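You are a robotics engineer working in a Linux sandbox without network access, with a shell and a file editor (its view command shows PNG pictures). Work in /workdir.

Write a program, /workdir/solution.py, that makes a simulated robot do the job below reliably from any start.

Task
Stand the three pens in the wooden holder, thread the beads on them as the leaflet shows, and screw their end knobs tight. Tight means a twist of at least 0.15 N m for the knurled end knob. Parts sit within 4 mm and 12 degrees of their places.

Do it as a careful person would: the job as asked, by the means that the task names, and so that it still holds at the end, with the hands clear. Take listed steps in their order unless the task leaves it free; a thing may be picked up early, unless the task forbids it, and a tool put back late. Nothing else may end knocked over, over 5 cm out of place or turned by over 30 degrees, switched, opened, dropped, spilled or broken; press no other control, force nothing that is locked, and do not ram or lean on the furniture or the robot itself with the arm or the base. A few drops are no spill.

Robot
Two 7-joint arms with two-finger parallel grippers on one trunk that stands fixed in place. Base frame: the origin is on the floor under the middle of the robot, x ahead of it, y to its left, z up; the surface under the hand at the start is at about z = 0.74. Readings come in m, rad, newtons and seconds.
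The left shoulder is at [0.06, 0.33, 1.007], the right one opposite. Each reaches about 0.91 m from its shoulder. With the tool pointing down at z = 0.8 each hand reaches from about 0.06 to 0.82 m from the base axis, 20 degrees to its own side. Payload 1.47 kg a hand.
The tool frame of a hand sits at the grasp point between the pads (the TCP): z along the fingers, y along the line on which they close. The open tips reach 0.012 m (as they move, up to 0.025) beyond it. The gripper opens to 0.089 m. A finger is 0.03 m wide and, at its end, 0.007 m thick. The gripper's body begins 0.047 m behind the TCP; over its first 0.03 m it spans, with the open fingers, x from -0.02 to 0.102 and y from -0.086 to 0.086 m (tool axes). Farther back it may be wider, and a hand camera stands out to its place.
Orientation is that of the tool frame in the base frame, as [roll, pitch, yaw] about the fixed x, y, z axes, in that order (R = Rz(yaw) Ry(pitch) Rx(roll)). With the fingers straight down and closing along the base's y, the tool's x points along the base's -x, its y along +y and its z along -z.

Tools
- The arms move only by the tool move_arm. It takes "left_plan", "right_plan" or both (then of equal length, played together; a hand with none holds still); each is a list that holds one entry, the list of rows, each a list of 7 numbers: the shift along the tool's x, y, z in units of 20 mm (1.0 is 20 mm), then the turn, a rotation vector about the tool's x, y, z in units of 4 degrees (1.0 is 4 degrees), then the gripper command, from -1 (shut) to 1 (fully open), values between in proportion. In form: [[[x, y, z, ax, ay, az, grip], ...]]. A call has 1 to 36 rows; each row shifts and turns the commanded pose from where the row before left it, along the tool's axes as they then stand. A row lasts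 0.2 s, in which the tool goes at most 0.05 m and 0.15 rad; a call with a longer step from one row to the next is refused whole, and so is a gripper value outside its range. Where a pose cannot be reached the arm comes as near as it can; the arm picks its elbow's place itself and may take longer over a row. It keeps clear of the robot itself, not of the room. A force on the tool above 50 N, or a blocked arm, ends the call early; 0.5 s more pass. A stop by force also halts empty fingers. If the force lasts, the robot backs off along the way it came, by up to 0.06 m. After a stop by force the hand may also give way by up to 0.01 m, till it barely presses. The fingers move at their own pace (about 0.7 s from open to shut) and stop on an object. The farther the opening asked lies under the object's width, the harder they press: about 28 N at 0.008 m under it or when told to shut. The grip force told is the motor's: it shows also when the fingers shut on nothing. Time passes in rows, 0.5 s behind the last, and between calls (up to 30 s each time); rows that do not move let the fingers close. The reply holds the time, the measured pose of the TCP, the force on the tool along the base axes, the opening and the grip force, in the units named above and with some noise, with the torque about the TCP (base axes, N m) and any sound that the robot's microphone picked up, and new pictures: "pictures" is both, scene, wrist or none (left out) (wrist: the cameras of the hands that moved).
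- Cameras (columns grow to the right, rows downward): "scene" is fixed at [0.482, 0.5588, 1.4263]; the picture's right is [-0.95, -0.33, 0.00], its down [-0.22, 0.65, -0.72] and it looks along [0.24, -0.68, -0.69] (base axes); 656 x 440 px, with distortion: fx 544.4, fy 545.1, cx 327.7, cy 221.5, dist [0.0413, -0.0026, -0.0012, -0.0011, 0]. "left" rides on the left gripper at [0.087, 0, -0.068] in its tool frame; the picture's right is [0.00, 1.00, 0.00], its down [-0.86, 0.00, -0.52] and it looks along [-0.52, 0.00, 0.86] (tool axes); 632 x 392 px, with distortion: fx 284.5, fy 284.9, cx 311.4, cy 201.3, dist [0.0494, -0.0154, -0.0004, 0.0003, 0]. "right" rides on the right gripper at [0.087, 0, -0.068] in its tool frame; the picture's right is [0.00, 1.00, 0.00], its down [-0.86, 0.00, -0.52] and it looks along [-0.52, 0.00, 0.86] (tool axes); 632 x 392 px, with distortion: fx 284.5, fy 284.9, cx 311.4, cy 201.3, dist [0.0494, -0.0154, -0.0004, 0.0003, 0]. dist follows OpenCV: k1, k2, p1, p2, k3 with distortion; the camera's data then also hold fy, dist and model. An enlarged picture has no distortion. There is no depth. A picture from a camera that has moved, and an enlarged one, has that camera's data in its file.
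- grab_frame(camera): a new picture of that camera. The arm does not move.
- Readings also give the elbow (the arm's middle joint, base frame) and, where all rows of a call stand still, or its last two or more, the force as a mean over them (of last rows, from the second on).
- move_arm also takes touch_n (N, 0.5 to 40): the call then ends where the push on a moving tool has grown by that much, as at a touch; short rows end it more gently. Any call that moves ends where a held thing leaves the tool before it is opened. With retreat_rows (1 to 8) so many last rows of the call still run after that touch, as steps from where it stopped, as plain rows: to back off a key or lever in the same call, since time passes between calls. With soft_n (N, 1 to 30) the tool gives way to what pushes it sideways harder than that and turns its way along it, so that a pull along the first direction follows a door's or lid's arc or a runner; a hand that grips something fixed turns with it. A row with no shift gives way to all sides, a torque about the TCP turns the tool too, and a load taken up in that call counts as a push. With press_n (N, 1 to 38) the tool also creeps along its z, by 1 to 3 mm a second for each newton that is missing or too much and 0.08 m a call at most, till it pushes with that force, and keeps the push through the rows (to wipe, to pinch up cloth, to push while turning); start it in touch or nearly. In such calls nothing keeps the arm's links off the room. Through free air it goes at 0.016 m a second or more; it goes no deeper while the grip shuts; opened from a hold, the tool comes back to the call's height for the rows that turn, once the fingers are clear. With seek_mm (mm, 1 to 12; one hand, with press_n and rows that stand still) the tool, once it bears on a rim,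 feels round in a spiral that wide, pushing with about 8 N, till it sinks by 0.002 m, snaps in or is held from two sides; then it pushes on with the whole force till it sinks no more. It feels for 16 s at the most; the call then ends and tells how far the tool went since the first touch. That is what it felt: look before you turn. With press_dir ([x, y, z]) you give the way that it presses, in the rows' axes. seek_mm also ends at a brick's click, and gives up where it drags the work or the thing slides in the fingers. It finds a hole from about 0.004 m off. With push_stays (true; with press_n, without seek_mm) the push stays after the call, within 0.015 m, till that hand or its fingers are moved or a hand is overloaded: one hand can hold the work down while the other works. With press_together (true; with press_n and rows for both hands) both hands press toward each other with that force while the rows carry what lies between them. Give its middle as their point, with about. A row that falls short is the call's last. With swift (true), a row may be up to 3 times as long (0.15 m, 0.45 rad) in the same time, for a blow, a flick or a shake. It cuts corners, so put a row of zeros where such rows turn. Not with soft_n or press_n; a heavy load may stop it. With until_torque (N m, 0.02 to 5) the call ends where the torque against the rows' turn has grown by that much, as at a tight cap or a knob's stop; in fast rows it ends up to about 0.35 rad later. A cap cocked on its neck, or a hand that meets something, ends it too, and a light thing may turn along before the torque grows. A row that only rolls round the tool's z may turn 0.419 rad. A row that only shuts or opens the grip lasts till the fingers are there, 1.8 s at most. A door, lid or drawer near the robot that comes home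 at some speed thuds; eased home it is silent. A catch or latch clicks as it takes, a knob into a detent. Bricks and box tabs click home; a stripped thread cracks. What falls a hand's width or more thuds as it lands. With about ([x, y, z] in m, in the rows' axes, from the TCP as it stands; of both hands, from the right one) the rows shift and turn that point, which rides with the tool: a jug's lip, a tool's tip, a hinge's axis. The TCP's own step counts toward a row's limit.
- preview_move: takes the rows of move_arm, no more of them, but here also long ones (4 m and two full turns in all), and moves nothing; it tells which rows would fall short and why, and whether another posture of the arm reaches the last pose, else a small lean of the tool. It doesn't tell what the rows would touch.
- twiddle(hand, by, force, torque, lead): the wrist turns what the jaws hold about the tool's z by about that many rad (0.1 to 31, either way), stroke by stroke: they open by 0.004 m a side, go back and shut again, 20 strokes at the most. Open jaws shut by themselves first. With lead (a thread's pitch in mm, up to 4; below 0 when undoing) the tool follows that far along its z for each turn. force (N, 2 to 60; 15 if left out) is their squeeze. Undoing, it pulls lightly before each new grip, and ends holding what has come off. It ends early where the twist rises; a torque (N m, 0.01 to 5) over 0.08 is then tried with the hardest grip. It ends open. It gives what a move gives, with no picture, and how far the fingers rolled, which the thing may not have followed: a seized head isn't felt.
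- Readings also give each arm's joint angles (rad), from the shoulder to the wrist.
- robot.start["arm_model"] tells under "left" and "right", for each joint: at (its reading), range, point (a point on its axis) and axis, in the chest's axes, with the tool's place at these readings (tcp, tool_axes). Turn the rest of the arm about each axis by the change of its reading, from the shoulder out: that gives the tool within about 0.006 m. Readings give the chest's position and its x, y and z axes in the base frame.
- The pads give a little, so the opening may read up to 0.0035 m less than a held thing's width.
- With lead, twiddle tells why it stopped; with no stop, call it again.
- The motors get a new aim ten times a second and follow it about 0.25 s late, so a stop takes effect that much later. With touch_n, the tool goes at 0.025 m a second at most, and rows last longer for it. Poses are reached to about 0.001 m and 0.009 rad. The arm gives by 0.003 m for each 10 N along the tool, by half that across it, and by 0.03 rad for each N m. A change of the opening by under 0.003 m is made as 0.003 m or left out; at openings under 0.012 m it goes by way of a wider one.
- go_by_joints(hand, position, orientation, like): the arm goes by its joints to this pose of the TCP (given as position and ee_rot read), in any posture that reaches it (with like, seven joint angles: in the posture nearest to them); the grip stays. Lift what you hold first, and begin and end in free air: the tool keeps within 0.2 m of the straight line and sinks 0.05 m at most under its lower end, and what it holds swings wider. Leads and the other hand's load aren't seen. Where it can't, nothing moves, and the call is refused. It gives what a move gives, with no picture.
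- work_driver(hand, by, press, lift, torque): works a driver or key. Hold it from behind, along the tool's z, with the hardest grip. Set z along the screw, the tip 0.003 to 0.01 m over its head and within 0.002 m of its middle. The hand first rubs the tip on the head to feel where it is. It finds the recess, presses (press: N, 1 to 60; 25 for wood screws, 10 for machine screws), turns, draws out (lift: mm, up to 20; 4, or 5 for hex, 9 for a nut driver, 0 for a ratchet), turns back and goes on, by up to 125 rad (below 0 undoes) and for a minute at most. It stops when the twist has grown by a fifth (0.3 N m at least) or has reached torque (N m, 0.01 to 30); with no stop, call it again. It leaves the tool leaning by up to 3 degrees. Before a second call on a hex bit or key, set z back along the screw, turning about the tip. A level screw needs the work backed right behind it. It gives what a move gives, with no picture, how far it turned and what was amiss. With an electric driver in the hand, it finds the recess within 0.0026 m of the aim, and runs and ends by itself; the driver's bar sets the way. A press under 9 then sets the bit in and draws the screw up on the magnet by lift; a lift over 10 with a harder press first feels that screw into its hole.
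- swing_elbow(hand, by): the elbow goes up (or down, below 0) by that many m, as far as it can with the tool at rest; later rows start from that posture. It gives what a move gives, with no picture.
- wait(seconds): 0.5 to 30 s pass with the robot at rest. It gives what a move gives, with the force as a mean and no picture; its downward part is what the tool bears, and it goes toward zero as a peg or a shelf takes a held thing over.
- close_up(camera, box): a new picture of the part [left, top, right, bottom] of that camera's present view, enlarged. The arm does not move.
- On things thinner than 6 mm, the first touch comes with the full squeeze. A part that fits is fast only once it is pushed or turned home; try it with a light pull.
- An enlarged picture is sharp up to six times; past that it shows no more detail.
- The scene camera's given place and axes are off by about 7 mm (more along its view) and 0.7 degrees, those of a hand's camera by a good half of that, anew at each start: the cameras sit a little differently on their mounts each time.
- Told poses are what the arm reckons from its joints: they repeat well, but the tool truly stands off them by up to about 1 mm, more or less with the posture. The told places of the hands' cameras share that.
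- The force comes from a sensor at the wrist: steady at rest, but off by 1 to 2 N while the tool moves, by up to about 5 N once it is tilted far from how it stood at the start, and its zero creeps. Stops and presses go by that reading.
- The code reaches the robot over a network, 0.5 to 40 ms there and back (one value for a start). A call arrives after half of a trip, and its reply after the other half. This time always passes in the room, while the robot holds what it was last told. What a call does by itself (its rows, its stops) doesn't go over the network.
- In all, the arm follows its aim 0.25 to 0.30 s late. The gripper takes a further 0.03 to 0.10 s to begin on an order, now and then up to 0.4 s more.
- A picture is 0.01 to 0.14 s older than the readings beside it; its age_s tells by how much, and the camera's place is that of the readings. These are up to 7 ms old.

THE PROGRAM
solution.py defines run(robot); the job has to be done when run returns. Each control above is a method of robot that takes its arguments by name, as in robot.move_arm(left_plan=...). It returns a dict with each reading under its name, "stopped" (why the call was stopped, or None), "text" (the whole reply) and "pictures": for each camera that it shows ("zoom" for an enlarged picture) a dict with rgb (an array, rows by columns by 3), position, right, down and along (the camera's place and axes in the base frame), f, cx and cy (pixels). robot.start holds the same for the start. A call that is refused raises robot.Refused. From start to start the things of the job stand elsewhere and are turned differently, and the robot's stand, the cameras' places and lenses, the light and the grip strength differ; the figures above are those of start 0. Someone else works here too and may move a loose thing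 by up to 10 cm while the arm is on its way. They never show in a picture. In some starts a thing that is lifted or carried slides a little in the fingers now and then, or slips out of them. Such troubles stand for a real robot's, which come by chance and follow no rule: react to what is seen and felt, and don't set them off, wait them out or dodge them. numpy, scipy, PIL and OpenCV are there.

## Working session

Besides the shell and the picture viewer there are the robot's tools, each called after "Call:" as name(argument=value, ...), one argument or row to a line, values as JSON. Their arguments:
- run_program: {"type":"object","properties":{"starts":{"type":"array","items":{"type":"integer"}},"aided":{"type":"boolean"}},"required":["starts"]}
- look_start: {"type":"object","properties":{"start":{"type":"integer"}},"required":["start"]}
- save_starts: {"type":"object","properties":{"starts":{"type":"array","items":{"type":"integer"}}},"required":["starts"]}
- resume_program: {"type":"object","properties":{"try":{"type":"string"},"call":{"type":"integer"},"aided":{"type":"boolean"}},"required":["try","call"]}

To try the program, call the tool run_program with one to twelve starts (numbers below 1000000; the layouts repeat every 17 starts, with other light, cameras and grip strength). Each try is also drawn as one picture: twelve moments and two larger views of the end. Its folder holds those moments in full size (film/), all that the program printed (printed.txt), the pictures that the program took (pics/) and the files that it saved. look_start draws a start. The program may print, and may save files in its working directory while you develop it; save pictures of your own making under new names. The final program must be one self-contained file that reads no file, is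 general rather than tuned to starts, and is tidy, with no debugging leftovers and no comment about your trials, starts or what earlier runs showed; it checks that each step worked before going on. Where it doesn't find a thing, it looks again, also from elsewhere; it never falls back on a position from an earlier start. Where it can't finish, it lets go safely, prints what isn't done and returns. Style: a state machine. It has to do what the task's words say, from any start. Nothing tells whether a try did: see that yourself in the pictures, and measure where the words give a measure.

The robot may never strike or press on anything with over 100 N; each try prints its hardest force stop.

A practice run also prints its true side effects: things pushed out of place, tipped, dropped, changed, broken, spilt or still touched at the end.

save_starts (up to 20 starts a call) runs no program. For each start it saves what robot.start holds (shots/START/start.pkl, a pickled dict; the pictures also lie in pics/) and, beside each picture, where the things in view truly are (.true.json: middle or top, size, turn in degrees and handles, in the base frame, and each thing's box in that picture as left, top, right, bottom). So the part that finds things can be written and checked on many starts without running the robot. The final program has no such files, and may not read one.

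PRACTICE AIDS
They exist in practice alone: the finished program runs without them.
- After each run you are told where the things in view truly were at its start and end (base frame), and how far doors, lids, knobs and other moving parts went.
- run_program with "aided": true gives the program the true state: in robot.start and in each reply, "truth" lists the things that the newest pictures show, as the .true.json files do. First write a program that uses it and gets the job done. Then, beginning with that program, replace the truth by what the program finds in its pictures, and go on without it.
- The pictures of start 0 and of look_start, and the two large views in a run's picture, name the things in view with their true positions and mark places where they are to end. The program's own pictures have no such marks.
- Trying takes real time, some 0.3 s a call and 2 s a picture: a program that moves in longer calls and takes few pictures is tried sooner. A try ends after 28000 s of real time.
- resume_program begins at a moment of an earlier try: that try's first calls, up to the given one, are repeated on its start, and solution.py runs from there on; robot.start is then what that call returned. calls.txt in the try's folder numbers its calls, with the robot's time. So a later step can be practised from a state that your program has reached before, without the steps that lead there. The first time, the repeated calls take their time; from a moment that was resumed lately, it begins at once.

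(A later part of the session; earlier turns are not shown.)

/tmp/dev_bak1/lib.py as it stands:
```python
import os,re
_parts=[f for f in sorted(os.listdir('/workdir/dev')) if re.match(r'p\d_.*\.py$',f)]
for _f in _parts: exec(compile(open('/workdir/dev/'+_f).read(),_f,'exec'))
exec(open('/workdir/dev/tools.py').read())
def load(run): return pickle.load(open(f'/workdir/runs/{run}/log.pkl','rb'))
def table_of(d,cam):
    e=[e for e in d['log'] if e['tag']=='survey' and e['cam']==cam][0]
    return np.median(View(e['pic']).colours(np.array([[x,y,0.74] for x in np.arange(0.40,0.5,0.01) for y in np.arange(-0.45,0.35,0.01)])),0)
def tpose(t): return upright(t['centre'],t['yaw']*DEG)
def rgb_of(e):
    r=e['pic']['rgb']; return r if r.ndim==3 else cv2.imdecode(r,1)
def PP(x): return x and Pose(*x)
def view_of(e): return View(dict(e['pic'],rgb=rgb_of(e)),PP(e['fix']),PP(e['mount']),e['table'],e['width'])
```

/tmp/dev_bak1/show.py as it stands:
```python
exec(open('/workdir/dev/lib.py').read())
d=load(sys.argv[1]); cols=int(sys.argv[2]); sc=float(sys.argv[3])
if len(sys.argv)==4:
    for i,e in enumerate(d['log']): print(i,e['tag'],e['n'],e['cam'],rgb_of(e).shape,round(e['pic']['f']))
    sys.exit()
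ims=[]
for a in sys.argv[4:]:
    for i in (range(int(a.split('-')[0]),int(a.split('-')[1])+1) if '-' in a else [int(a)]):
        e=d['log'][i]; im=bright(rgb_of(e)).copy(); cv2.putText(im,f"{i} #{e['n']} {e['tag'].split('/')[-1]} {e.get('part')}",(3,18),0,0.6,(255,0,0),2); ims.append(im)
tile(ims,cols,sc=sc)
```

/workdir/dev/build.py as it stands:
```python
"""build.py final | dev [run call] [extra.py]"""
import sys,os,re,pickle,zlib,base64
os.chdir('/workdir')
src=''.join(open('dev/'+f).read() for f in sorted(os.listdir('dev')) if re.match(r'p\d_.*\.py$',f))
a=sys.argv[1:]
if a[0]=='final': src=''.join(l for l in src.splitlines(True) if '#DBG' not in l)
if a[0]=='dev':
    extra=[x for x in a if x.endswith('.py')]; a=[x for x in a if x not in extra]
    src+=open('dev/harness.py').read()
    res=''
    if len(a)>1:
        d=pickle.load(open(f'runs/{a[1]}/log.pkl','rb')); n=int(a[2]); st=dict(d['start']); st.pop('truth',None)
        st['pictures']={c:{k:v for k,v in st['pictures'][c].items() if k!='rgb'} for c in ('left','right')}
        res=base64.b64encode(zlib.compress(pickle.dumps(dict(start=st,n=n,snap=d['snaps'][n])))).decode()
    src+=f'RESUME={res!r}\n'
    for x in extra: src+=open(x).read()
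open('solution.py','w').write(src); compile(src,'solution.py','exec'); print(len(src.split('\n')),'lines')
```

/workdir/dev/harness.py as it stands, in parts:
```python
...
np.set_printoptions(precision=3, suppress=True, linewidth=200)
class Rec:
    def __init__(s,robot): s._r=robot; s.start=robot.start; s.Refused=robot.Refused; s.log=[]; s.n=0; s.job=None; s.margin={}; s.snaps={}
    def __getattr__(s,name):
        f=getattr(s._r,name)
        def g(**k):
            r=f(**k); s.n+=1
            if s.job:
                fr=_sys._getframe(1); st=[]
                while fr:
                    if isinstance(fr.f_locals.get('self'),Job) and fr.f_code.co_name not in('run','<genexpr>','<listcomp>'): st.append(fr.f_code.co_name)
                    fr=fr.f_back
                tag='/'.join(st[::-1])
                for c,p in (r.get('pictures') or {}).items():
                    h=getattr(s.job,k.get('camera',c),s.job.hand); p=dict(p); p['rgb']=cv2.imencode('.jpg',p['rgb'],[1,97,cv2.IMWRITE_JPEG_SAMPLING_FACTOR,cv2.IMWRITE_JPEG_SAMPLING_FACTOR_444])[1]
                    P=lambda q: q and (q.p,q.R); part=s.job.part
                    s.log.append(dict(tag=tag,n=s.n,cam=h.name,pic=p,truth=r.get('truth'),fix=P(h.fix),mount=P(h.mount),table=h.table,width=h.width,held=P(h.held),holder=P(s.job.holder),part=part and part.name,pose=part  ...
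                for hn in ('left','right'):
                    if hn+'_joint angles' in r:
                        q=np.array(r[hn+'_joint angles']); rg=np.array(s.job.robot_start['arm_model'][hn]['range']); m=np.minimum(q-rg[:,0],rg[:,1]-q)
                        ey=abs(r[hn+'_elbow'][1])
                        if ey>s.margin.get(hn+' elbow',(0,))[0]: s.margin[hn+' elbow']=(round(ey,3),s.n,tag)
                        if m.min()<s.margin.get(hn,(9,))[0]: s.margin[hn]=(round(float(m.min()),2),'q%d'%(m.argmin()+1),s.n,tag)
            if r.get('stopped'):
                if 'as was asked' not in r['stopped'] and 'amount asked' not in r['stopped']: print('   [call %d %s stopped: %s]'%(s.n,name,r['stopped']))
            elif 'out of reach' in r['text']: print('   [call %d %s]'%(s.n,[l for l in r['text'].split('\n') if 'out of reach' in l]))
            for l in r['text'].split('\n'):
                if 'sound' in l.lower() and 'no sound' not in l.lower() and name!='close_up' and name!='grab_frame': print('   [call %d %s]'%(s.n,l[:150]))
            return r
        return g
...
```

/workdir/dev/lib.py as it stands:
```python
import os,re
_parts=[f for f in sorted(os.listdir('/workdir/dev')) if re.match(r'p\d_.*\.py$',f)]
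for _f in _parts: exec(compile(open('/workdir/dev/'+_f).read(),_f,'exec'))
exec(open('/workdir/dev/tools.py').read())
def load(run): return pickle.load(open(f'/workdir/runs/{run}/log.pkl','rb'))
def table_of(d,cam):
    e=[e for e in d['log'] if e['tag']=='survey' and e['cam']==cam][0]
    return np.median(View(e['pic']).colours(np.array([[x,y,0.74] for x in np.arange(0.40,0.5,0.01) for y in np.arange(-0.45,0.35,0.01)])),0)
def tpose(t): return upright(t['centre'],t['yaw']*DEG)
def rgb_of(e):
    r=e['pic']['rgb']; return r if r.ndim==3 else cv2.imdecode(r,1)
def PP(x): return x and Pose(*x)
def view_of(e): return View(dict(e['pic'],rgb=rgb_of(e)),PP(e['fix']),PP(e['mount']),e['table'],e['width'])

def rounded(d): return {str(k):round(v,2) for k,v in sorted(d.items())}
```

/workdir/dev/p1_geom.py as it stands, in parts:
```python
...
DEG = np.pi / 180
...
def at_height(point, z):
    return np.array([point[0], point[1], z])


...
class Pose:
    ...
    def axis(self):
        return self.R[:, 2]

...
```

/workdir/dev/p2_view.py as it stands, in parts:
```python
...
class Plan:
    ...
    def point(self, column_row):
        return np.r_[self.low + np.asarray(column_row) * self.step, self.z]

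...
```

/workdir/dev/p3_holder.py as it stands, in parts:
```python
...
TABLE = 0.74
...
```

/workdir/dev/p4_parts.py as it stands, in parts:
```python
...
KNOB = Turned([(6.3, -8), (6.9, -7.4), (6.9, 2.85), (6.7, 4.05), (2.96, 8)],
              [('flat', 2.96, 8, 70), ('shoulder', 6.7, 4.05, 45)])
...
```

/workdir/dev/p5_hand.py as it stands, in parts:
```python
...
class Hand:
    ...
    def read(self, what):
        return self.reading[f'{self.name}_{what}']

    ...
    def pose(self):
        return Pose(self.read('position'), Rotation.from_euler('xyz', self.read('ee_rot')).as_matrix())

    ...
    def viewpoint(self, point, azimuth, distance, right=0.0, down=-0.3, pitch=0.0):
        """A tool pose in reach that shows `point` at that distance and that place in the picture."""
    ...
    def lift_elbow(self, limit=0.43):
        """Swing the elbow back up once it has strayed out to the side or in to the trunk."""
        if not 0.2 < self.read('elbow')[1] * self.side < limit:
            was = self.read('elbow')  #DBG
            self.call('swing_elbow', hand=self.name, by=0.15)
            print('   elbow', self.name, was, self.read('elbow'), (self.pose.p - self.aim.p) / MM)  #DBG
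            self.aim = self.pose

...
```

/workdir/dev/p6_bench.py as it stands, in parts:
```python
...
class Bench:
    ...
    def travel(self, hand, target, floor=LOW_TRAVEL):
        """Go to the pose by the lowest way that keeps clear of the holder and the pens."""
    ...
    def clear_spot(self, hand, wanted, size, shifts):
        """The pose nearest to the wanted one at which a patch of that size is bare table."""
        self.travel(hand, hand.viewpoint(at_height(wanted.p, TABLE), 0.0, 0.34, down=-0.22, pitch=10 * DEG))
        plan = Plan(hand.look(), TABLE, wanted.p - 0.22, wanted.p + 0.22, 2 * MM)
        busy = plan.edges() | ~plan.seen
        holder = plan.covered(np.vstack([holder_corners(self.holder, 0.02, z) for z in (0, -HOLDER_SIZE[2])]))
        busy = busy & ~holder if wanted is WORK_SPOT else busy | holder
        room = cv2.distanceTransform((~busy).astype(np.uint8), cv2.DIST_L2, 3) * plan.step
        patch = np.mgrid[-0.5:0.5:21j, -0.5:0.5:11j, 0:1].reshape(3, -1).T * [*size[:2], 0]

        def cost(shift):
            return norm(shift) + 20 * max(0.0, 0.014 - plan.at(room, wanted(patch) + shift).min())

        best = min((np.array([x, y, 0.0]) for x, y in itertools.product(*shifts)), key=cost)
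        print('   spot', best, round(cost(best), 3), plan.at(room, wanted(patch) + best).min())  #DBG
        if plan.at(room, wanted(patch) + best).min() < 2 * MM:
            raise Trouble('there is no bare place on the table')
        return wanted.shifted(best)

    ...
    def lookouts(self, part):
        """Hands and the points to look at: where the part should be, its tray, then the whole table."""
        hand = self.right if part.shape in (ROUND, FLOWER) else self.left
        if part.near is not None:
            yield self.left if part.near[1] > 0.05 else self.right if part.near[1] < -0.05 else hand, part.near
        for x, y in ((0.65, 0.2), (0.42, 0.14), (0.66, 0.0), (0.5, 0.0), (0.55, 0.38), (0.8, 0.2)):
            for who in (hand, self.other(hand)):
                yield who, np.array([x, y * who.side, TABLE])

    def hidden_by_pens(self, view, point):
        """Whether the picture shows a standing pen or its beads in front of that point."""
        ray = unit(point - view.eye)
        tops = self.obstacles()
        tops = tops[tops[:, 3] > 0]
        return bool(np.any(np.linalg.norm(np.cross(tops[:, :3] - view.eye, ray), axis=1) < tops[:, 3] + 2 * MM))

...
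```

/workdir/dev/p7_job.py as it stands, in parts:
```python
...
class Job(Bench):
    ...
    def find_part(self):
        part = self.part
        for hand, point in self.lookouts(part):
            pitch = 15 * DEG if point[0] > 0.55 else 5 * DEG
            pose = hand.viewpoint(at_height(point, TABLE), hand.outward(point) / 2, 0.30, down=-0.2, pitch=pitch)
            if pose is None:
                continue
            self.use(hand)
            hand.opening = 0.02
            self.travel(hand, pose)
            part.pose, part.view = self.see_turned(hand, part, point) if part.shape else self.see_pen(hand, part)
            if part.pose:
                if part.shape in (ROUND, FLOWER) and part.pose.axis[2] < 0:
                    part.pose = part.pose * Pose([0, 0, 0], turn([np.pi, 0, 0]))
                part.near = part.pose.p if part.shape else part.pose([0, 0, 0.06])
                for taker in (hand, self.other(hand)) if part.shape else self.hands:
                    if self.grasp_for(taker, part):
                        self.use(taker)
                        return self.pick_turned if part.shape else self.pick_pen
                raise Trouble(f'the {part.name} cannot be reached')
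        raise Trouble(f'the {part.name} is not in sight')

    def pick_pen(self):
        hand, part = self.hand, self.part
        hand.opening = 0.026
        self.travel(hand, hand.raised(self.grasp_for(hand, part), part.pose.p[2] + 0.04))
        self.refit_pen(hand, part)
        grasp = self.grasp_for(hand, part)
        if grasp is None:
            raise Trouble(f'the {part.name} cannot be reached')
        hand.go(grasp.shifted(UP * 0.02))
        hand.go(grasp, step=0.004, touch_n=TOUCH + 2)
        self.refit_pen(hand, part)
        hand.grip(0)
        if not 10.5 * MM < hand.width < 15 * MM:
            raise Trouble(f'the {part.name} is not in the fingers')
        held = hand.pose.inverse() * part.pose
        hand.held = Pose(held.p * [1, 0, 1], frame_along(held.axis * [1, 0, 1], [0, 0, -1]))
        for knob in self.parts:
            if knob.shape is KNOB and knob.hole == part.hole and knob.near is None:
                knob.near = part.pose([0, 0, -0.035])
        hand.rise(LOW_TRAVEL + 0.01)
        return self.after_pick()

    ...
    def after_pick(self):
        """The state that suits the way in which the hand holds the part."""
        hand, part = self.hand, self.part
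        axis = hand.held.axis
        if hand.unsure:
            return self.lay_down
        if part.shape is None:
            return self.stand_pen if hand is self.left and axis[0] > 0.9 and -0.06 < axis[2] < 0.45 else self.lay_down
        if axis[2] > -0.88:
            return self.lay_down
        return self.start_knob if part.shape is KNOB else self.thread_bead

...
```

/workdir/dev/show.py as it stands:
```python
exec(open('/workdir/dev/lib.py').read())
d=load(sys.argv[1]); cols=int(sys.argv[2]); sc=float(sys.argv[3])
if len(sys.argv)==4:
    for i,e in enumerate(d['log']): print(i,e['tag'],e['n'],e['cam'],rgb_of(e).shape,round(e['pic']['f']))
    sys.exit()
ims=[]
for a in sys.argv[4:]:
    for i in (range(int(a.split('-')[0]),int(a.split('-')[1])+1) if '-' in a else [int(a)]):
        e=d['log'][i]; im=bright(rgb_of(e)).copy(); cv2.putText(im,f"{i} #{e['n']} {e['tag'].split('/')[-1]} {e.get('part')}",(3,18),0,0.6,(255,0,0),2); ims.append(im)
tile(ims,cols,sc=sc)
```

View /workdir/v/a.png

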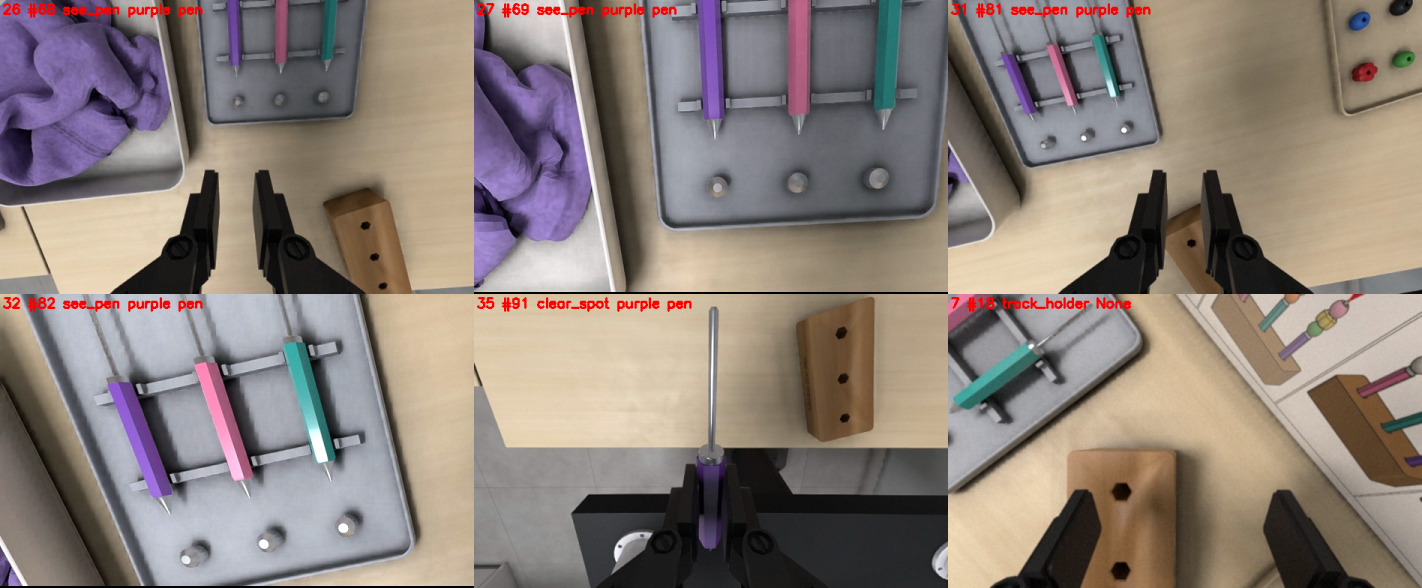

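```bash
cd /workdir && python - <<'E'
import re
def sub(f,a,b,n=1):
    s=open(f).read(); assert s.count(a)>=1,(f,a); assert n==0 or s.count(a)==n,(f,a,s.count(a)); open(f,'w').write(s.replace(a,b))
open('dev/ed.py','w').write('''def sub(f,a,b,n=1):
    f='/workdir/dev/'+[x for x in __import__('os').listdir('/workdir/dev') if x.startswith(f)][0]
    s=open(f).read(); assert s.count(a)>=1,(f,a); assert n==0 or s.count(a)==n,(f,a,s.count(a)); open(f,'w').write(s.replace(a,b))
''')
sub('dev/p7_job.py','-0.06 < axis[2] < 0.45','-0.45 < axis[2] < 0.06')
sub('dev/p6_bench.py',"self.travel(hand, hand.viewpoint(at_height(wanted.p, TABLE), 0.0, 0.34, down=-0.22, pitch=10 * DEG))",
"aside = 0.5 * hand.side if hand.held else 0.0\n        self.travel(hand, hand.viewpoint(at_height(wanted.p, TABLE), 0.0, 0.34, aside, -0.22, 10 * DEG))")
sub('dev/p5_hand.py',"if not 0.2 < self.read('elbow')[1] * self.side < limit:","if not 0.12 < self.read('elbow')[1] * self.side < limit:")
sub('dev/p6_bench.py',"((0.65, 0.2), (0.42, 0.14), (0.66, 0.0), (0.5, 0.0), (0.55, 0.38), (0.8, 0.2))","((0.7, 0.22), (0.42, 0.14), (0.68, 0.0), (0.5, 0.0), (0.55, 0.38), (0.8, 0.2))")
sub('dev/p7_job.py',"pitch = 15 * DEG if point[0] > 0.55 else 5 * DEG","pitch = np.interp(point[0], (0.5, 0.7), (5, 20)) * DEG")
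sub('dev/p7_job.py',"""                part.near = part.pose.p if part.shape else part.pose([0, 0, 0.06])
""","""                self.note_place(part)
""")
sub('dev/p7_job.py',"""        for knob in self.parts:
            if knob.shape is KNOB and knob.hole == part.hole and knob.near is None:
                knob.near = part.pose([0, 0, -0.035])
""","")
sub('dev/p6_bench.py',"""    def hidden_by_pens(""",'''    def note_place(self, part):
        """Remember where the part lies, as the place to look first for it and for those of its tray."""
        part.near = part.pose.p if part.shape else part.pose([0, 0, 0.07])
        for other in self.parts:
            if other.near is None and other.shape is KNOB:
                if not part.shape and other.hole == part.hole:
                    other.near = part.pose([0, 0, -0.035])
            elif other.near is None and bool(other.shape) == bool(part.shape):
                other.near = part.near

    def hidden_by_pens(''')
sub('dev/harness.py',"class Rec:","""_out=[]; _print=print
def print(*a):
    t=' '.join(str(x) for x in a); _out.append(t); open('dbg.txt','a').write(t+'\\n')
    if t.startswith(('Trouble','Not done','All three')) or 'Error' in t: _print(t[-600:], '[%s]'%[o for o in _out if o.startswith('==')][-1][3:])
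class Rec:""")
E
python - <<'E'
import json,glob,numpy as np
for s in range(17):
    t=json.load(open(glob.glob(f'/workdir/shots/{s}/pics/*scene.true.json')[0]))
    t=t if isinstance(t,list) else t.get('things',t)
    P=np.array([x['centre'] for x in t if 'bead pen' in x['name']]); B=np.array([x['centre'] for x in t if x['name'].endswith('bead')])
    print(s,P.mean(0)[:2].round(2) if len(P) else None,B.mean(0)[:2].round(2) if len(B) else None,end=' | ')
E
python dev/build.py dev
```

```text
0 [0.75 0.17] [ 0.69 -0.24] | 1 [0.73 0.18] [ 0.7  -0.23] | 2 [0.71 0.22] [ 0.62 -0.18] | 3 [0.66 0.15] [ 0.57 -0.27] | 4 [0.65 0.23] [ 0.64 -0.18] | 5 [0.64 0.2 ] [ 0.6  -0.23] | 6 [0.66 0.09] [ 0.62 -0.35] | 7 [0.7  0.22] [ 0.64 -0.18] | 8 [0.68 0.14] [ 0.7  -0.29] | 9 [0.65 0.24] [ 0.67 -0.2 ] | 10 [0.65 0.19] [ 0.63 -0.25] | 11 [0.61 0.3 ] [ 0.56 -0.12] | 12 [0.75 0.14] [ 0.71 -0.29] | 13 [0.62 0.27] [ 0.6  -0.12] | 14 [0.69 0.15] [ 0.64 -0.23] | 15 [0.66 0.24] [ 0.64 -0.19] | 16 [0.7  0.17] [ 0.67 -0.23] | 1913 lines
```

Call:
run_program(
  starts=[4,0],
  aided=true,
)

```text
start 4: the program ran to its end; ended at 1717 s after 843 calls; force stops 0; side effects: none; picture: runs/022_start4/film.png
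truly, at the start (base frame, m): wooden pen holder middle [0.662, 0.021, 0.761], turned 88.0 degrees; pink bead pen middle [0.65, 0.226, 0.758], turned -2.0 degrees; white round bead middle [0.637, -0.208, 0.752], turned -89.0 degrees; red flower bead middle [0.575, -0.118, 0.752], turned -89.0 degrees; yellow round bead middle [0.697, -0.253, 0.752], turned -89.0 degrees; teal bead pen middle [0.648, 0.17, 0.758], turned -2.0 degrees; orange round bead middle [0.577, -0.255, 0.752], turned -89.0 degrees; white flower bead middle [0.696, -0.162, 0.752], turned -89.0 degrees; blue round bead middle [0.635, -0.116, 0.752], turned -89.0 degrees; purple bead pen middle [0.652, 0.282, 0.758], turned -2.0 degrees; green round bead middle [0.576, -0.163, 0.752], turned -89.0 degrees; yellow flower bead middle [0.637, -0.255, 0.752], turned -89.0 degrees; pink round bead middle [0.695, -0.115, 0.752], turned -89.0 degrees; knurled end knob middle [0.55, 0.286, 0.752], turned 88.0 degrees; knurled end knob middle [0.548, 0.23, 0.752], turned 88.0 degrees; knurled end knob middle [0.546, 0.174, 0.752], turned 88.0 degrees
truly, at the end (base frame, m): wooden pen holder middle [0.406, 0.009, 0.761], turned 12.0 degrees; pink bead pen middle [0.352, -0.004, 0.816], turned -108.0 degrees; white round bead middle [0.352, -0.004, 0.84], turned -52.0 degrees; red flower bead middle [0.352, -0.005, 0.856], turned -33.0 degrees; yellow round bead middle [0.351, -0.005, 0.872], turned -61.0 degrees; white flower bead middle [0.409, 0.011, 0.856], turned -6.0 degrees; blue round bead middle [0.409, 0.012, 0.872], turned -177.0 degrees; purple bead pen middle [0.461, 0.019, 0.816], turned -108.0 degrees; yellow flower bead middle [0.462, 0.016, 0.856], turned -42.0 degrees; pink round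 bead middle [0.462, 0.016, 0.872], turned -177.0 degrees; knurled end knob middle [0.352, -0.005, 0.888], turned -35.0 degrees; knurled end knob middle [0.548, 0.23, 0.752], turned 88.0 degrees; knurled end knob middle [0.546, 0.174, 0.752], turned 88.0 degrees; folded pink t-shirt middle [0.578, -0.431, 0.771], turned -89.0 degrees; folded green t-shirt middle [0.586, -0.426, 0.75], turned -91.0 degrees; blue flower bead middle [0.576, -0.21, 0.752], turned -89.0 degrees
Trouble: right arm: stopped in row 7 (right hand): the arm was blocked (forearm on something outside); the commanded pose is now the measured one. [403 tighten_knob knob of the pink pen t=580]
Trouble: the knob does not come tight. [421 tighten_knob knob of the pink pen t=613]
Trouble: the knob does not come tight. [473 tighten_knob knob of the pink pen t=745]
Trouble: the knob does not come tight. [525 tighten_knob knob of the pink pen t=886]
Trouble: the knob does not come tight. [577 tighten_knob knob of the pink pen t=1023]
Trouble: the knob does not come tight. [629 tighten_knob knob of the pink pen t=1161]
Trouble: the knob does not come tight. [681 tighten_knob knob of the pink pen t=1299]
Trouble: the holder was moved. [733 tighten_knob knob of the pink pen t=1435]
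Trouble: the knob does not come tight. [749 tighten_knob knob of the pink pen t=1465]
Trouble: the knob does not come tight. [800 tighten_knob knob of the pink pen t=1597]
Not done: knob of the pink pen, knob of the teal pen, knob of the purple pen. [842 finish knob of the pink pen t=1714]

start 0: the program ran to its end; ended at 1175 s after 679 calls; force stops 0; side effects: none; picture: runs/022_start0/film.png
truly, at the start (base frame, m): wooden pen holder middle [0.715, -0.034, 0.761], turned -165.0 degrees; pink bead pen middle [0.753, 0.167, 0.758], turned 8.0 degrees; white round bead middle [0.688, -0.26, 0.752], turned -95.0 degrees; red flower bead middle [0.636, -0.164, 0.752], turned -95.0 degrees; yellow round bead middle [0.744, -0.311, 0.752], turned -95.0 degrees; teal bead pen middle [0.761, 0.112, 0.758], turned 8.0 degrees; orange round bead middle [0.624, -0.301, 0.752], turned -95.0 degrees; white flower bead middle [0.752, -0.22, 0.752], turned -95.0 degrees; blue round bead middle [0.696, -0.169, 0.752], turned -95.0 degrees; purple bead pen middle [0.746, 0.223, 0.758], turned 8.0 degrees; green round bead middle [0.632, -0.209, 0.752], turned -95.0 degrees; yellow flower bead middle [0.684, -0.307, 0.752], turned -95.0 degrees; pink round bead middle [0.755, -0.174, 0.752], turned -95.0 degrees; knurled end knob middle [0.645, 0.209, 0.752], turned 98.0 degrees; knurled end knob middle [0.652, 0.154, 0.752], turned 98.0 degrees; knurled end knob middle [0.66, 0.098, 0.752], turned 98.0 degrees
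truly, at the end (base frame, m): wooden pen holder middle [0.413, 0.03, 0.761], turned -175.0 degrees; pink bead pen middle [0.469, 0.035, 0.816], turned -109.0 degrees; white round bead middle [0.468, 0.036, 0.84], turned -61.0 degrees; red flower bead middle [0.469, 0.035, 0.856], turned -16.0 degrees; yellow round bead middle [0.468, 0.035, 0.872], turned -61.0 degrees; orange round bead middle [0.412, 0.032, 0.84], turned -60.0 degrees; white flower bead middle [0.412, 0.033, 0.856], turned -12.0 degrees; blue round bead middle [0.412, 0.033, 0.872], turned -171.0 degrees; knurled end knob middle [0.469, 0.035, 0.888], turned 77.0 degrees; knurled end knob middle [0.653, 0.154, 0.752], turned 98.0 degrees; knurled end knob middle [0.66, 0.099, 0.752], turned 98.0 degrees; blue flower bead middle [0.628, -0.256, 0.752], turned -95.0 degrees; folded pink t-shirt middle [0.678, -0.481, 0.771], turned -89.0 degrees; purple pyjama t-shirt middle [0.693, 0.461, 0.77], its own corners (two of the hem, then the upper outer ends) [[0.786, 0.4, 0.746], [0.629, 0.374, 0.746], [0.671, 0.403, 0.759], [0.768, 0.493, 0.745]], the middle of its top edge [0.617, 0.48, 0.745], 22% lying open; white laundry basket middle [0.693, 0.442, 0.77], turned 0.0 degrees; beige bead tray middle [0.69, -0.237, 0.746], turned -95.0 degrees
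Trouble: the teal pen is not in the fingers. [80 pick_pen teal pen t=135]
Trouble: the fingers met something beside the yellow flower bead. [263 pick_turned yellow flower bead t=368]
Trouble: the knob does not come tight. [395 tighten_knob knob of the pink pen t=537]
Trouble: the knob does not come tight. [468 tighten_knob knob of the pink pen t=706]
Trouble: the holder is not where it was. [520 tighten_knob knob of the pink pen t=842]
Trouble: the holder is not in sight. [527 find_holder knob of the pink pen t=857]
Trouble: the holder is not in sight. [547 find_holder knob of the pink pen t=900]
Trouble: the holder is not in sight. [568 find_holder knob of the pink pen t=944]
Trouble: the holder is not in sight. [589 find_holder knob of the pink pen t=988]
Trouble: the holder is not in sight. [610 find_holder knob of the pink pen t=1032]
Trouble: the holder is not in sight. [631 find_holder knob of the pink pen t=1077]
Trouble: the holder is not in sight. [655 find_holder knob of the pink pen t=1126]
Not done: knob of the pink pen, knob of the teal pen, knob of the purple pen. [678 finish knob of the pink pen t=1172]
```

```bash
cd /workdir; grep -n "" runs/022_start4/dbg.txt | sed -n '/find_part knob/,$p' | head -90 | cut -c1-230
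```

```text
173:== 342 find_part knob of the pink pen t=461
174:   candidate [0.551 0.288 0.752] [0.9, 0.27] [0.55  0.286 0.753] [ 0.007 -0.005  1.   ]
175:== 346 pick_turned knob of the pink pen t=467
176:   grasp left -3 [ 0.  0. 18.] [ 0.  0. -1.]
177:   part [ 0.224  0.153 -0.076] [550.431 286.644 752.97 ] {'flat': 0.92, 'rim': 0.77, 'shoulder': 0.64}
178:   part [ 0.035 -0.066  0.144] [550.466 286.578 753.114] {'flat': 0.74, 'rim': 0.78, 'shoulder': 0.71}
179:== 354 start_knob knob of the pink pen t=476
180:   rod [-1.864  0.649  0.005] {'edge': 0.99, 'rod': 0.93, 'top': 0.65}
181:   held [-0.552  0.003 18.707] [-0.613  0.    18.385] [ 0.015 -0.001 -1.   ] [0.88] 0.0139
182:   held [-0.652 -0.011 18.797] [-0.451 -0.    18.598] [ 0.016  0.001 -1.   ] [0.86] 0.0139
183:   miss [ 0.33  -0.673  3.088]
184:   depth 1.21 [ 1.03  -0.673 -1.212]
185:   threaded [-0.385  0.432  4.174] {'flat': 0.78, 'rim': 0.79, 'shoulder': 0.76}
186:== 366 run_down knob of the pink pen t=495
187:   stroke 8.4 None [0.04, 0.12, 0.01] [0.6, -0.5, 0.2]
188:   stroke 13.6 None [0.01, 0.1, 0.01] [0.5, -0.1, 0.5]
189:   stroke 18.8 None [0.02, 0.12, 0.01] [0.7, -0.1, 0.0]
190:   stroke 24.1 None [-0.01, 0.1, 0.01] [0.7, 0.0, 0.1]
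191:   stroke 29.3 None [-0.04, 0.19, 0.02] [1.0, 0.2, 0.3]
192:   stroke 34.6 None [0.01, 0.08, 0.02] [0.6, 0.3, 0.1]
193:   stroke 37.8 stopped in row 23 (left hand): the torque grew by the amount asked; th [0.0, 0.14, 0.03] [0.7, 0.1, 0.5]
194:== 403 tighten_knob knob of the pink pen t=580
195:   holder moved 1.9
196:   [call 408 move_arm stopped: stopped in row 7 (right hand): the arm was blocked (forearm on something outside); the commanded pose is now the measured one]
197:Trouble: right arm: stopped in row 7 (right hand): the arm was blocked (forearm on something outside); the commanded pose is now the measured one.
198:== 408 recover knob of the pink pen t=592
199:   threaded [ 0.154 -0.632  0.058] {'flat': 0.87, 'rim': 0.84, 'shoulder': 0.77}
200:== 413 run_down knob of the pink pen t=601
201:   elbow right [-0.0542, -0.0862, 1.1338] [0.0119, -0.22, 1.2789] [-0.271  0.15  -0.12 ]
202:   stroke 37.9 stopped in row 2 (right hand): the torque grew by the amount asked; th [0.02, 0.02, -0.01] [0.2, -0.2, 0.5]
203:== 421 tighten_knob knob of the pink pen t=613
204:   keeper 0.012 [-0.9, -0.1, 2.6] [2.588, -0.754, -2.328, 2.36, 1.21, 0.979, -2.787] [0.2728, -0.4171, 1.196]
205:   threaded [ 0.079 -2.487  0.879] {'flat': 0.96, 'rim': 0.88, 'shoulder': 0.72}
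206:   tighten 2.09 None 0.06 [0.12, 0.08, 0.07] [-0.3, -0.14, -0.17] [1.2, 2.1, 0.5] 0.012
207:   tighten 2.09 None 0.11 [0.11, 0.08, 0.1] [-0.3, -0.14, -0.17] [1.7, 2.2, -0.2] 0.012
208:   tighten 2.09 None 0.09 [0.13, 0.11, 0.09] [-0.3, -0.14, -0.17] [1.4, 2.2, 0.1] 0.012
209:   tighten 2.09 None 0.1 [0.11, 0.09, 0.09] [-0.3, -0.14, -0.17] [0.7, 2.8, 0.2] 0.012
210:   tighten 2.09 None 0.05 [0.07, 0.09, 0.07] [-0.3, -0.14, -0.17] [2.7, 1.5, 0.0] 0.012
211:   elbow left [-0.0498, 0.0951, 1.1521] [0.0349, 0.2589, 1.295] [ 0.418 -0.063 -0.39 ]
212:Trouble: the knob does not come tight.
213:== 461 recover knob of the pink pen t=724
214:   threaded [ 0.714 -3.149  0.451] {'flat': 0.94, 'rim': 0.83, 'shoulder': 0.8}
215:== 466 run_down knob of the pink pen t=733
216:   stroke 38.0 stopped in row 3 (left hand): the torque grew by the amount asked; the [-0.01, 0.15, 0.01] [1.3, 0.3, 0.2]
217:== 473 tighten_knob knob of the pink pen t=745
218:   keeper 0.012 [-0.9, -0.2, 2.7] [2.557, -0.775, -2.302, 2.363, 1.187, 0.96, -2.78] [0.273, -0.4241, 1.192]
219:   threaded [ 0.355 -2.956  0.176] {'flat': 0.99, 'rim': 0.87, 'shoulder': 0.72}
220:   tighten 2.09 None 0.07 [0.06, 0.12, 0.07] [-0.3, -0.14, -0.21] [0.8, 0.8, -0.2] 0.012
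221:   tighten 2.09 None 0.09 [0.03, 0.15, 0.1] [-0.3, -0.14, -0.21] [1.0, 1.0, 0.3] 0.012
222:   tighten 2.09 None 0.12 [0.07, 0.07, 0.11] [-0.3, -0.14, -0.21] [0.9, 2.5, 1.1] 0.012
223:   tighten 2.09 None 0.13 [0.09, 0.12, 0.13] [-0.3, -0.14, -0.21] [0.1, 1.7, 0.8] 0.012
224:   tighten 2.09 None 0.11 [0.13, 0.08, 0.11] [-0.3, -0.14, -0.21] [0.8, 2.5, 0.5] 0.012
225:Trouble: the knob does not come tight.
226:== 513 recover knob of the pink pen t=866
227:   threaded [ 0.733 -3.197  0.294] {'flat': 0.94, 'rim': 0.85, 'shoulder': 0.85}
228:== 518 run_down knob of the pink pen t=875
229:   stroke 38.1 stopped in row 3 (left hand): the torque grew by the amount asked; the [-0.07, 0.1, 0.01] [1.0, 0.3, 0.4]
230:== 525 tighten_knob knob of the pink pen t=886
231:   holder moved 6.0
232:   keeper 0.012 [-1.0, -0.5, 2.6] [2.555, -0.77, -2.302, 2.368, 1.18, 0.96, -2.775] [0.272, -0.424, 1.1929]
233:   threaded [ 0.177 -2.577  0.277] {'flat': 0.99, 'rim': 0.89, 'shoulder': 0.72}
234:   tighten 2.09 None 0.08 [0.01, 0.15, 0.1] [-0.25, -0.14, -0.21] [1.0, 0.8, 0.2] 0.012
235:   tighten 2.09 None 0.1 [0.04, 0.19, 0.11] [-0.25, -0.14, -0.21] [1.5, 0.5, 0.1] 0.012
236:   tighten 2.09 None 0.1 [0.11, 0.21, 0.11] [-0.25, -0.14, -0.21] [1.7, 1.2, 0.2] 0.012
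237:   tighten 2.09 None 0.13 [0.05, 0.2, 0.11] [-0.25, -0.14, -0.21] [1.2, 0.7, 0.2] 0.012
238:   tighten 2.09 None 0.08 [0.09, 0.2, 0.09] [-0.25, -0.14, -0.21] [1.1, 0.9, 0.2] 0.012
239:Trouble: the knob does not come tight.
240:== 565 recover knob of the pink pen t=1002
241:   threaded [ 0.516 -2.784 -0.075] {'flat': 0.89, 'rim': 0.79, 'shoulder': 0.8}
242:== 570 run_down knob of the pink pen t=1011
243:   stroke 38.3 stopped in row 3 (left hand): the torque grew by the amount asked; the [0.06, 0.13, 0.01] [1.4, 0.2, 0.3]
244:== 577 tighten_knob knob of the pink pen t=1023
245:   holder moved 1.7
246:   keeper 0.012 [-1.1, -0.2, 2.5] [2.581, -0.737, -2.334, 2.389, 1.25, 0.981, -2.819] [0.2702, -0.4172, 1.1998]
247:   threaded [ 1.072 -1.666  0.019] {'flat': 0.97, 'rim': 0.8, 'shoulder': 0.73}
248:   tighten 2.09 None 0.06 [0.01, 0.2, 0.08] [-0.29, -0.14, -0.21] [1.4, 1.1, 0.3] 0.012
249:   tighten 2.09 None 0.1 [-0.03, 0.25, 0.09] [-0.29, -0.14, -0.21] [1.4, 0.3, 0.3] 0.012
250:   tighten 2.09 None 0.13 [-0.05, 0.21, 0.09] [-0.29, -0.14, -0.21] [1.6, 0.2, 0.1] 0.012
251:   tighten 2.09 None 0.1 [-0.08, 0.2, 0.1] [-0.29, -0.14, -0.21] [1.4, 0.9, 0.2] 0.012
252:   tighten 2.09 None 0.1 [-0.07, 0.23, 0.11] [-0.29, -0.14, -0.21] [1.5, 0.7, 0.2] 0.012
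253:Trouble: the knob does not come tight.
254:== 617 recover knob of the pink pen t=1140
255:   threaded [ 0.759 -2.244  0.078] {'flat': 0.88, 'rim': 0.86, 'shoulder': 0.79}
256:== 622 run_down knob of the pink pen t=1149
257:   stroke 38.4 stopped in row 3 (left hand): the torque grew by the amount asked; the [-0.1, 0.19, 0.0] [1.3, 0.7, 0.3]
258:== 629 tighten_knob knob of the pink pen t=1161
259:   keeper 0.012 [-0.7, 0.0, 2.5] [2.583, -0.728, -2.335, 2.391, 1.25, 0.986, -2.824] [0.2679, -0.4161, 1.201]
260:   threaded [ 0.449 -1.987  0.143] {'flat': 0.96, 'rim': 0.89, 'shoulder': 0.73}
261:   tighten 2.09 None 0.09 [-0.08, 0.11, 0.1] [-0.3, -0.14, -0.2] [0.8, 1.3, 0.2] 0.012
262:   tighten 2.09 None 0.13 [-0.1, 0.2, 0.11] [-0.3, -0.14, -0.2] [0.7, 1.1, 0.1] 0.012
```

```bash
cd /workdir && grep -n "" runs/022_start0/dbg.txt | sed -n '/find_part knob/,$p' | head -75 | cut -c1-230
```

```text
189:== 364 find_part knob of the pink pen t=489
190:   candidate [0.645 0.21  0.752] [0.87, 0.28] [0.645 0.209 0.753] [ 0.003 -0.004  1.   ]
191:== 368 pick_turned knob of the pink pen t=496
192:   grasp left -6 [ 0.  0. 18.] [ 0.  0. -1.]
193:   part [ 0.113  1.168 -0.194] [645.161 209.993 752.647] {'flat': 0.94, 'rim': 0.71, 'shoulder': 0.65}
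194:   part [ 0.079 -0.102  0.052] [645.24  209.891 752.699] {'flat': 0.68, 'rim': 0.69, 'shoulder': 0.66}
195:== 376 start_knob knob of the pink pen t=505
196:   rod [-3.33   1.818  0.003] {'edge': 0.93, 'rod': 0.92, 'top': 0.63}
197:   held [-0.08  -0.353 19.069] [ 0.11  -0.    18.701] [ 0.024 -0.011 -1.   ] [0.85] 0.0135
198:   held [-0.143 -0.366 19.183] [ 0.155 -0.358 18.83 ] [ 0.018 -0.008 -1.   ] [0.89] 0.0135
199:   miss [-0.319  0.419  2.608]
200:   depth 1.79 [-0.219 -0.281 -1.792]
201:   threaded [-3.041  1.768  3.852] {'flat': 0.75, 'rim': 0.84, 'shoulder': 0.73}
202:== 388 run_down knob of the pink pen t=523
203:   stroke 3.5 stopped in row 3 (left hand): the torque grew by the amount asked; the [0.0, 0.06, -0.01] [0.0, -0.6, 0.9]
204:== 395 tighten_knob knob of the pink pen t=537
205:   [call 397 ['right hand out of reach, approached as far as the arm can: row 1']]
206:   elbow right [0.0169, -0.4571, 1.273] [0.011, -0.368, 1.298] [-0.13  0.01  0.14]
207:   keeper 0.012 [-5.7, 0.8, 3.1] [0.18, 0.75, 0.084, 1.927, 1.443, 1.415, -2.667] [0.2931, -0.2828, 1.1859]
208:   threaded [-0.358  2.255  3.842] {'flat': 0.77, 'rim': 0.86, 'shoulder': 0.53}
209:   tighten 2.09 None 0.02 [0.06, -0.01, 0.02] [-0.41, -0.26, -0.77] [-3.5, 2.6, 1.6] 0.012
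210:   tighten 2.09 None 0.01 [0.01, -0.03, 0.01] [-0.41, -0.26, -0.77] [-3.8, 2.9, 2.0] 0.012
211:   tighten 2.09 None 0.03 [0.03, -0.01, 0.02] [-0.41, -0.26, -0.77] [-3.4, 2.5, 1.0] 0.012
212:   tighten 2.09 None 0.03 [0.04, 0.03, 0.02] [-0.41, -0.26, -0.77] [-2.7, 2.4, 1.8] 0.012
213:   tighten 2.09 None 0.01 [0.09, 0.03, 0.02] [-0.41, -0.26, -0.77] [-3.7, 3.3, 2.4] 0.012
214:Trouble: the knob does not come tight.
215:== 436 recover knob of the pink pen t=640
216:   threaded [0.187 2.282 2.708] {'flat': 0.82, 'rim': 0.87, 'shoulder': 0.79}
217:== 441 run_down knob of the pink pen t=649
218:   stroke 8.8 None [0.14, -0.01, 0.0] [1.1, -0.3, 0.1]
219:   stroke 14.0 None [0.07, 0.03, 0.01] [0.5, 0.1, 0.0]
220:   stroke 19.2 None [0.1, 0.05, 0.02] [0.6, -0.3, 0.6]
221:   stroke 24.5 None [0.07, 0.03, 0.02] [0.5, 0.1, 0.1]
222:   stroke 27.1 stopped in row 8 (left hand): the torque grew by the amount asked; the [0.09, 0.04, 0.0] [0.4, -0.4, 0.2]
223:== 468 tighten_knob knob of the pink pen t=706
224:   keeper 0.012 [-5.9, 1.1, 3.2] [0.19, 0.75, 0.075, 1.923, 1.447, 1.421, -2.662] [0.293, -0.2811, 1.186]
225:   threaded [0.947 0.076 0.292] {'flat': 0.79, 'rim': 0.74, 'shoulder': 0.57}
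226:   tighten 2.09 None 0.11 [0.1, 0.03, 0.11] [-0.41, -0.26, -0.75] [0.0, -0.5, 0.2] 0.012
227:   tighten 2.09 None 0.11 [0.05, 0.02, 0.11] [-0.41, -0.26, -0.75] [0.1, -0.2, 0.5] 0.012
228:   tighten 2.09 None 0.1 [0.05, 0.08, 0.12] [-0.41, -0.26, -0.75] [0.2, -0.1, 0.2] 0.012
229:   tighten 2.09 None 0.13 [0.03, 0.02, 0.14] [-0.41, -0.26, -0.75] [0.2, -0.2, 0.2] 0.012
230:   tighten 2.09 None 0.05 [0.18, 0.09, 0.07] [-0.41, -0.26, -0.75] [1.1, 0.1, 0.0] 0.012
231:Trouble: the knob does not come tight.
232:== 508 recover knob of the pink pen t=822
233:   threaded [-0.33   0.549 -0.27 ] {'flat': 0.81, 'rim': 0.82, 'shoulder': 0.7}
234:== 513 run_down knob of the pink pen t=830
235:   stroke 27.2 stopped in row 2 (left hand): the torque grew by the amount asked; the [0.0, 0.11, 0.01] [0.4, 0.2, 0.3]
236:== 520 tighten_knob knob of the pink pen t=842
237:Trouble: the holder is not where it was.
238:== 524 recover knob of the pink pen t=852
239:== 527 find_holder knob of the pink pen t=857
240:Trouble: the holder is not in sight.
241:== 544 recover knob of the pink pen t=895
242:== 547 find_holder knob of the pink pen t=900
243:Trouble: the holder is not in sight.
244:== 565 recover knob of the pink pen t=939
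245:== 568 find_holder knob of the pink pen t=944
246:Trouble: the holder is not in sight.
247:== 586 recover knob of the pink pen t=984
248:== 589 find_holder knob of the pink pen t=988
249:Trouble: the holder is not in sight.
250:== 607 recover knob of the pink pen t=1028
251:== 610 find_holder knob of the pink pen t=1032
252:Trouble: the holder is not in sight.
253:== 628 recover knob of the pink pen t=1072
254:== 631 find_holder knob of the pink pen t=1077
255:   [call 638 ['left hand out of reach, approached as far as the arm can: row 1']]
256:   elbow left [0.0421, 0.1142, 1.211] [0.1018, 0.2631, 1.2939] [-0.28 -0.1   0.4 ]
257:   [call 643 ['left hand out of reach, approached as far as the arm can: row 1']]
258:   elbow left [0.035, 0.5339, 1.222] [0.0122, 0.357, 1.2989] [ 0.36 -0.16  0.76]
259:   [call 650 ['left hand out of reach, approached as far as the arm can: row 1']]
260:   elbow left [0.0229, 0.4852, 1.258] [0.0131, 0.3899, 1.2949] [-0.13 -0.31 -0.43]
261:Trouble: the holder is not in sight.
262:== 652 recover knob of the pink pen t=1121
263:== 655 find_holder knob of the pink pen t=1126
```

```bash
cd /workdir && grep -il "twiddle" runs/*/printed.txt runs/*/calls.txt; grep -i "sound\|crack" runs/022_start*/dbg.txt | head; for r in 017 018 019; do echo "-- $r"; grep -i "twiddle" runs/${r}_start4/calls.txt | cut -c1-200 | tail -5; tail -c 1500 runs/${r}_start4/printed.txt; done; sed -n 421,440p runs/022_start4/calls.txt | cut -c1-150
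```

```text
runs/014_start4/printed.txt
runs/015_start4/printed.txt
runs/016_start4/printed.txt
runs/014_start4/calls.txt
runs/015_start4/calls.txt
runs/016_start4/calls.txt
-- 017
[call 336 move_arm stopped: stopped in row 27 (left hand): the held thing left the tool; the commanded pose is now the measured one]
stroke 34.2 [ 1.6 -3.1 -1.8] az -127.0 F [0.9, -0.1, 2.3] T [0.01, 0.13, 0.0] w 0.0 22.5 t 512 stopped in row 27 (left hand): the held thing left the tool;
     [('wooden', [0.42, 0.017, 0.761], 31.0), ('pink b', [0.372, -0.011, 0.816], -90.0)]
   held [ 0.219 -4.781 17.979] [ 0.608 -4.987 -0.047] [ 0.055 -0.032 -0.998] {'flat': 0.08, 'rim': 0.26, 'shoulder': 0.16} 0.024
e and getattr(job,state.__name__))
         ~~~~~~~^^^^^^^^^^^^^^^^^^^^^^^^^^^^^^^^^^^^^^^
  File "solution.py", line 886, in run
    state = state()
  File "solution.py", line 1357, in g
    rec.snaps[rec.n]=_snap(job,f); print('== %d %s %s t=%.0f'%(rec.n,name,job.part.name if job.part else '',job.hand.reading['clock'])); return f()
                                                                                                                                                ~^^
  File "solution.py", line 1394, in screw_knob
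    hand.grip(0.024); hand.go(at(100*DEG)); self.measure_turned(hand,part); hand.grip(0); rep('regrip')
                                            ~~~~~~~~~~~~~~~~~~~^^^^^^^^^^^
  File "solution.py", line 1223, in measure_turned
    raise Trouble(f'the {part.name} is no longer in the fingers')
<run_path>.Trouble: the knob of the pink pen is no longer in the fingers

margins {'left': (0.35, 'q7', 308, 'screw_knob'), 'right': (0.72, 'q4', 331, 'screw_knob')}
-- 018
== 299 screw_knob knob of the pink pen t=437
   holder moved 0.4469861378066063
   rod [-0.894  2.707  0.004] 0.87 {'top': 0.7, 'edge': 0.97, 'rod': 0.95}
   held [ 0.768  0.154 17.035] [ 0.9    0.149 16.89 ] [ 0.8  0.  17.1] [ 0.018 -0.005 -1.   ] 0.84 0.0139
   miss [ 0.738 -0.573  2.896]
   [call 305 move_arm stopped: stopped in row 6 (left hand): the force on the tool changed by as much as was asked; the commanded pose now lies on the row's line, as far along as the tool got]
touch [ 0.8 -0.5 -1.9] az 30.7 F [0.6, -0.5, 0.4] T [-0.06, 0.14, 0.0] w 0.0137 28.1 t 446 stopped in row 6 (left hand): the force on the tool changed 
margins {'left': (0.98, 'q4', 305, 'screw_knob'), 'right': (0.72, 'q4', 299, '')}
-- 019
40.5 F [0.4, 0.5, 0.4] T [0.01, 0.1, 0.05] w 0.0139 27.7 t 540 
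r [ 2.5 -1.8 -5.3] az 36.5 F [0.9, 0.4, 0.6] T [0.01, 0.13, 0.05] w 0.0139 27.9 t 541 
r [ 2.4 -1.7 -5.3] az 32.8 F [0.9, 0.5, 0.3] T [0.0, 0.12, 0.05] w 0.0139 27.9 t 541 
r [ 2.5 -1.5 -5.3] az 28.5 F [0.5, 0.6, 0.0] T [-0.05, 0.08, 0.07] w 0.0139 28.1 t 542 
r [ 2.1 -1.7 -5.3] az 24.6 F [1.8, 0.9, 0.4] T [0.11, 0.04, 0.07] w 0.0139 28.3 t 543 
r [ 2.1 -1.7 -5.3] az 20.5 F [1.6, 0.7, 0.3] T [-0.02, 0.14, 0.07] w 0.0139 28.0 t 544 
r [ 2.2 -1.6 -5.3] az 16.5 F [1.5, 0.9, 0.0] T [-0.03, 0.11, 0.07] w 0.0139 28.2 t 544 
r [ 2.4 -1.4 -5.3] az 12.6 F [1.2, 0.4, 0.3] T [0.03, 0.11, 0.09] w 0.0139 27.9 t 545 
r [ 2.4 -1.9 -5.3] az 8.7 F [0.8, 1.8, 0.7] T [0.09, 0.12, 0.09] w 0.0139 28.0 t 546 
r [ 2.2 -2.  -5.3] az 4.5 F [1.0, 0.2, 0.2] T [0.0, 0.12, 0.1] w 0.0139 28.1 t 547 
r [ 2.  -1.9 -5.2] az 0.6 F [0.4, 0.1, 0.4] T [0.08, 0.13, 0.1] w 0.0139 27.4 t 547 
r [ 1.6 -1.5 -5. ] az -3.4 F [0.1, 0.4, 0.0] T [0.06, 0.14, 0.1] w 0.0139 27.6 t 548 
r [ 1.5 -1.3 -4.9] az -7.6 F [0.4, 0.8, 0.3] T [0.09, 0.13, 0.1] w 0.0137 27.3 t 549 
r [ 1.5 -1.6 -4.7] az -11.4 F [0.2, 0.3, 0.4] T [0.0, 0.06, 0.1] w 0.0137 28.2 t 550 
     [('wooden', [0.421, 0.014, 0.761], 26.0), ('pink b', [0.37, -0.011, 0.817], -115.0), ('knurle', [0.37, -0.011, 0.888], 88.0)]
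open [ 1.7 -1.9 -4.9] az -11.6 F [0.8, -0.2, 0.1] T [0.02, 0.12, 0.0] w 0.024 0.0 t 550 
margins {'left': (0.36, 'q7', 340, 'screw_knob'), 'right': (0.72, 'q4', 326, 'screw_knob')}
421 612.8 s move_arm
422 617.0 s move_arm
423 619.1 s move_arm
424 619.1 s grab_frame
425 621.9 s move_arm
426 624.3 s move_arm
427 625.4 s move_arm
428 630.2 s move_arm
429 630.2 s close_up
430 632.6 s move_arm
431 633.6 s move_arm
432 644.3 s move_arm
433 645.3 s move_arm
434 647.0 s move_arm
435 648.0 s move_arm
436 649.1 s move_arm
437 659.9 s move_arm
438 660.8 s move_arm
439 662.6 s move_arm
440 663.5 s move_arm
```

```bash
cd /workdir && python dev/show.py 022_start4 3 0.6 | grep -n "knob\|tighten" | head -24
```

```text
135:134 find_part/see_turned/knob_spots 345 left (389, 632, 3) 747
139:138 start_knob/bring_over_rod/track_holder 356 left (392, 632, 3) 284
140:139 start_knob/bring_over_rod/see_rod 357 left (389, 632, 3) 1558
141:140 start_knob/bring_over_rod/measure_turned 358 left (389, 632, 3) 1187
142:141 start_knob/bring_over_rod/measure_turned 360 left (389, 632, 3) 1187
144:143 tighten_knob/track_holder 407 right (392, 632, 3) 284
146:145 tighten_knob/track_holder 424 right (392, 632, 3) 284
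147:146 tighten_knob/see_threaded 429 left (389, 632, 3) 1264
149:148 tighten_knob/track_holder 477 right (392, 632, 3) 284
150:149 tighten_knob/see_threaded 482 left (389, 632, 3) 1262
152:151 tighten_knob/track_holder 529 right (392, 632, 3) 284
153:152 tighten_knob/see_threaded 534 left (389, 632, 3) 1262
155:154 tighten_knob/track_holder 581 right (392, 632, 3) 284
156:155 tighten_knob/see_threaded 586 left (389, 632, 3) 1262
158:157 tighten_knob/track_holder 633 right (392, 632, 3) 284
159:158 tighten_knob/see_threaded 638 left (389, 632, 3) 1262
161:160 tighten_knob/track_holder 685 right (392, 632, 3) 284
162:161 tighten_knob/see_threaded 690 left (389, 632, 3) 1262
164:163 tighten_knob/track_holder 737 right (392, 632, 3) 284
166:165 tighten_knob/track_holder 752 right (392, 632, 3) 284
167:166 tighten_knob/see_threaded 757 left (389, 632, 3) 1264
169:168 tighten_knob/track_holder 804 right (392, 632, 3) 284
170:169 tighten_knob/see_threaded 809 left (389, 632, 3) 1262
```

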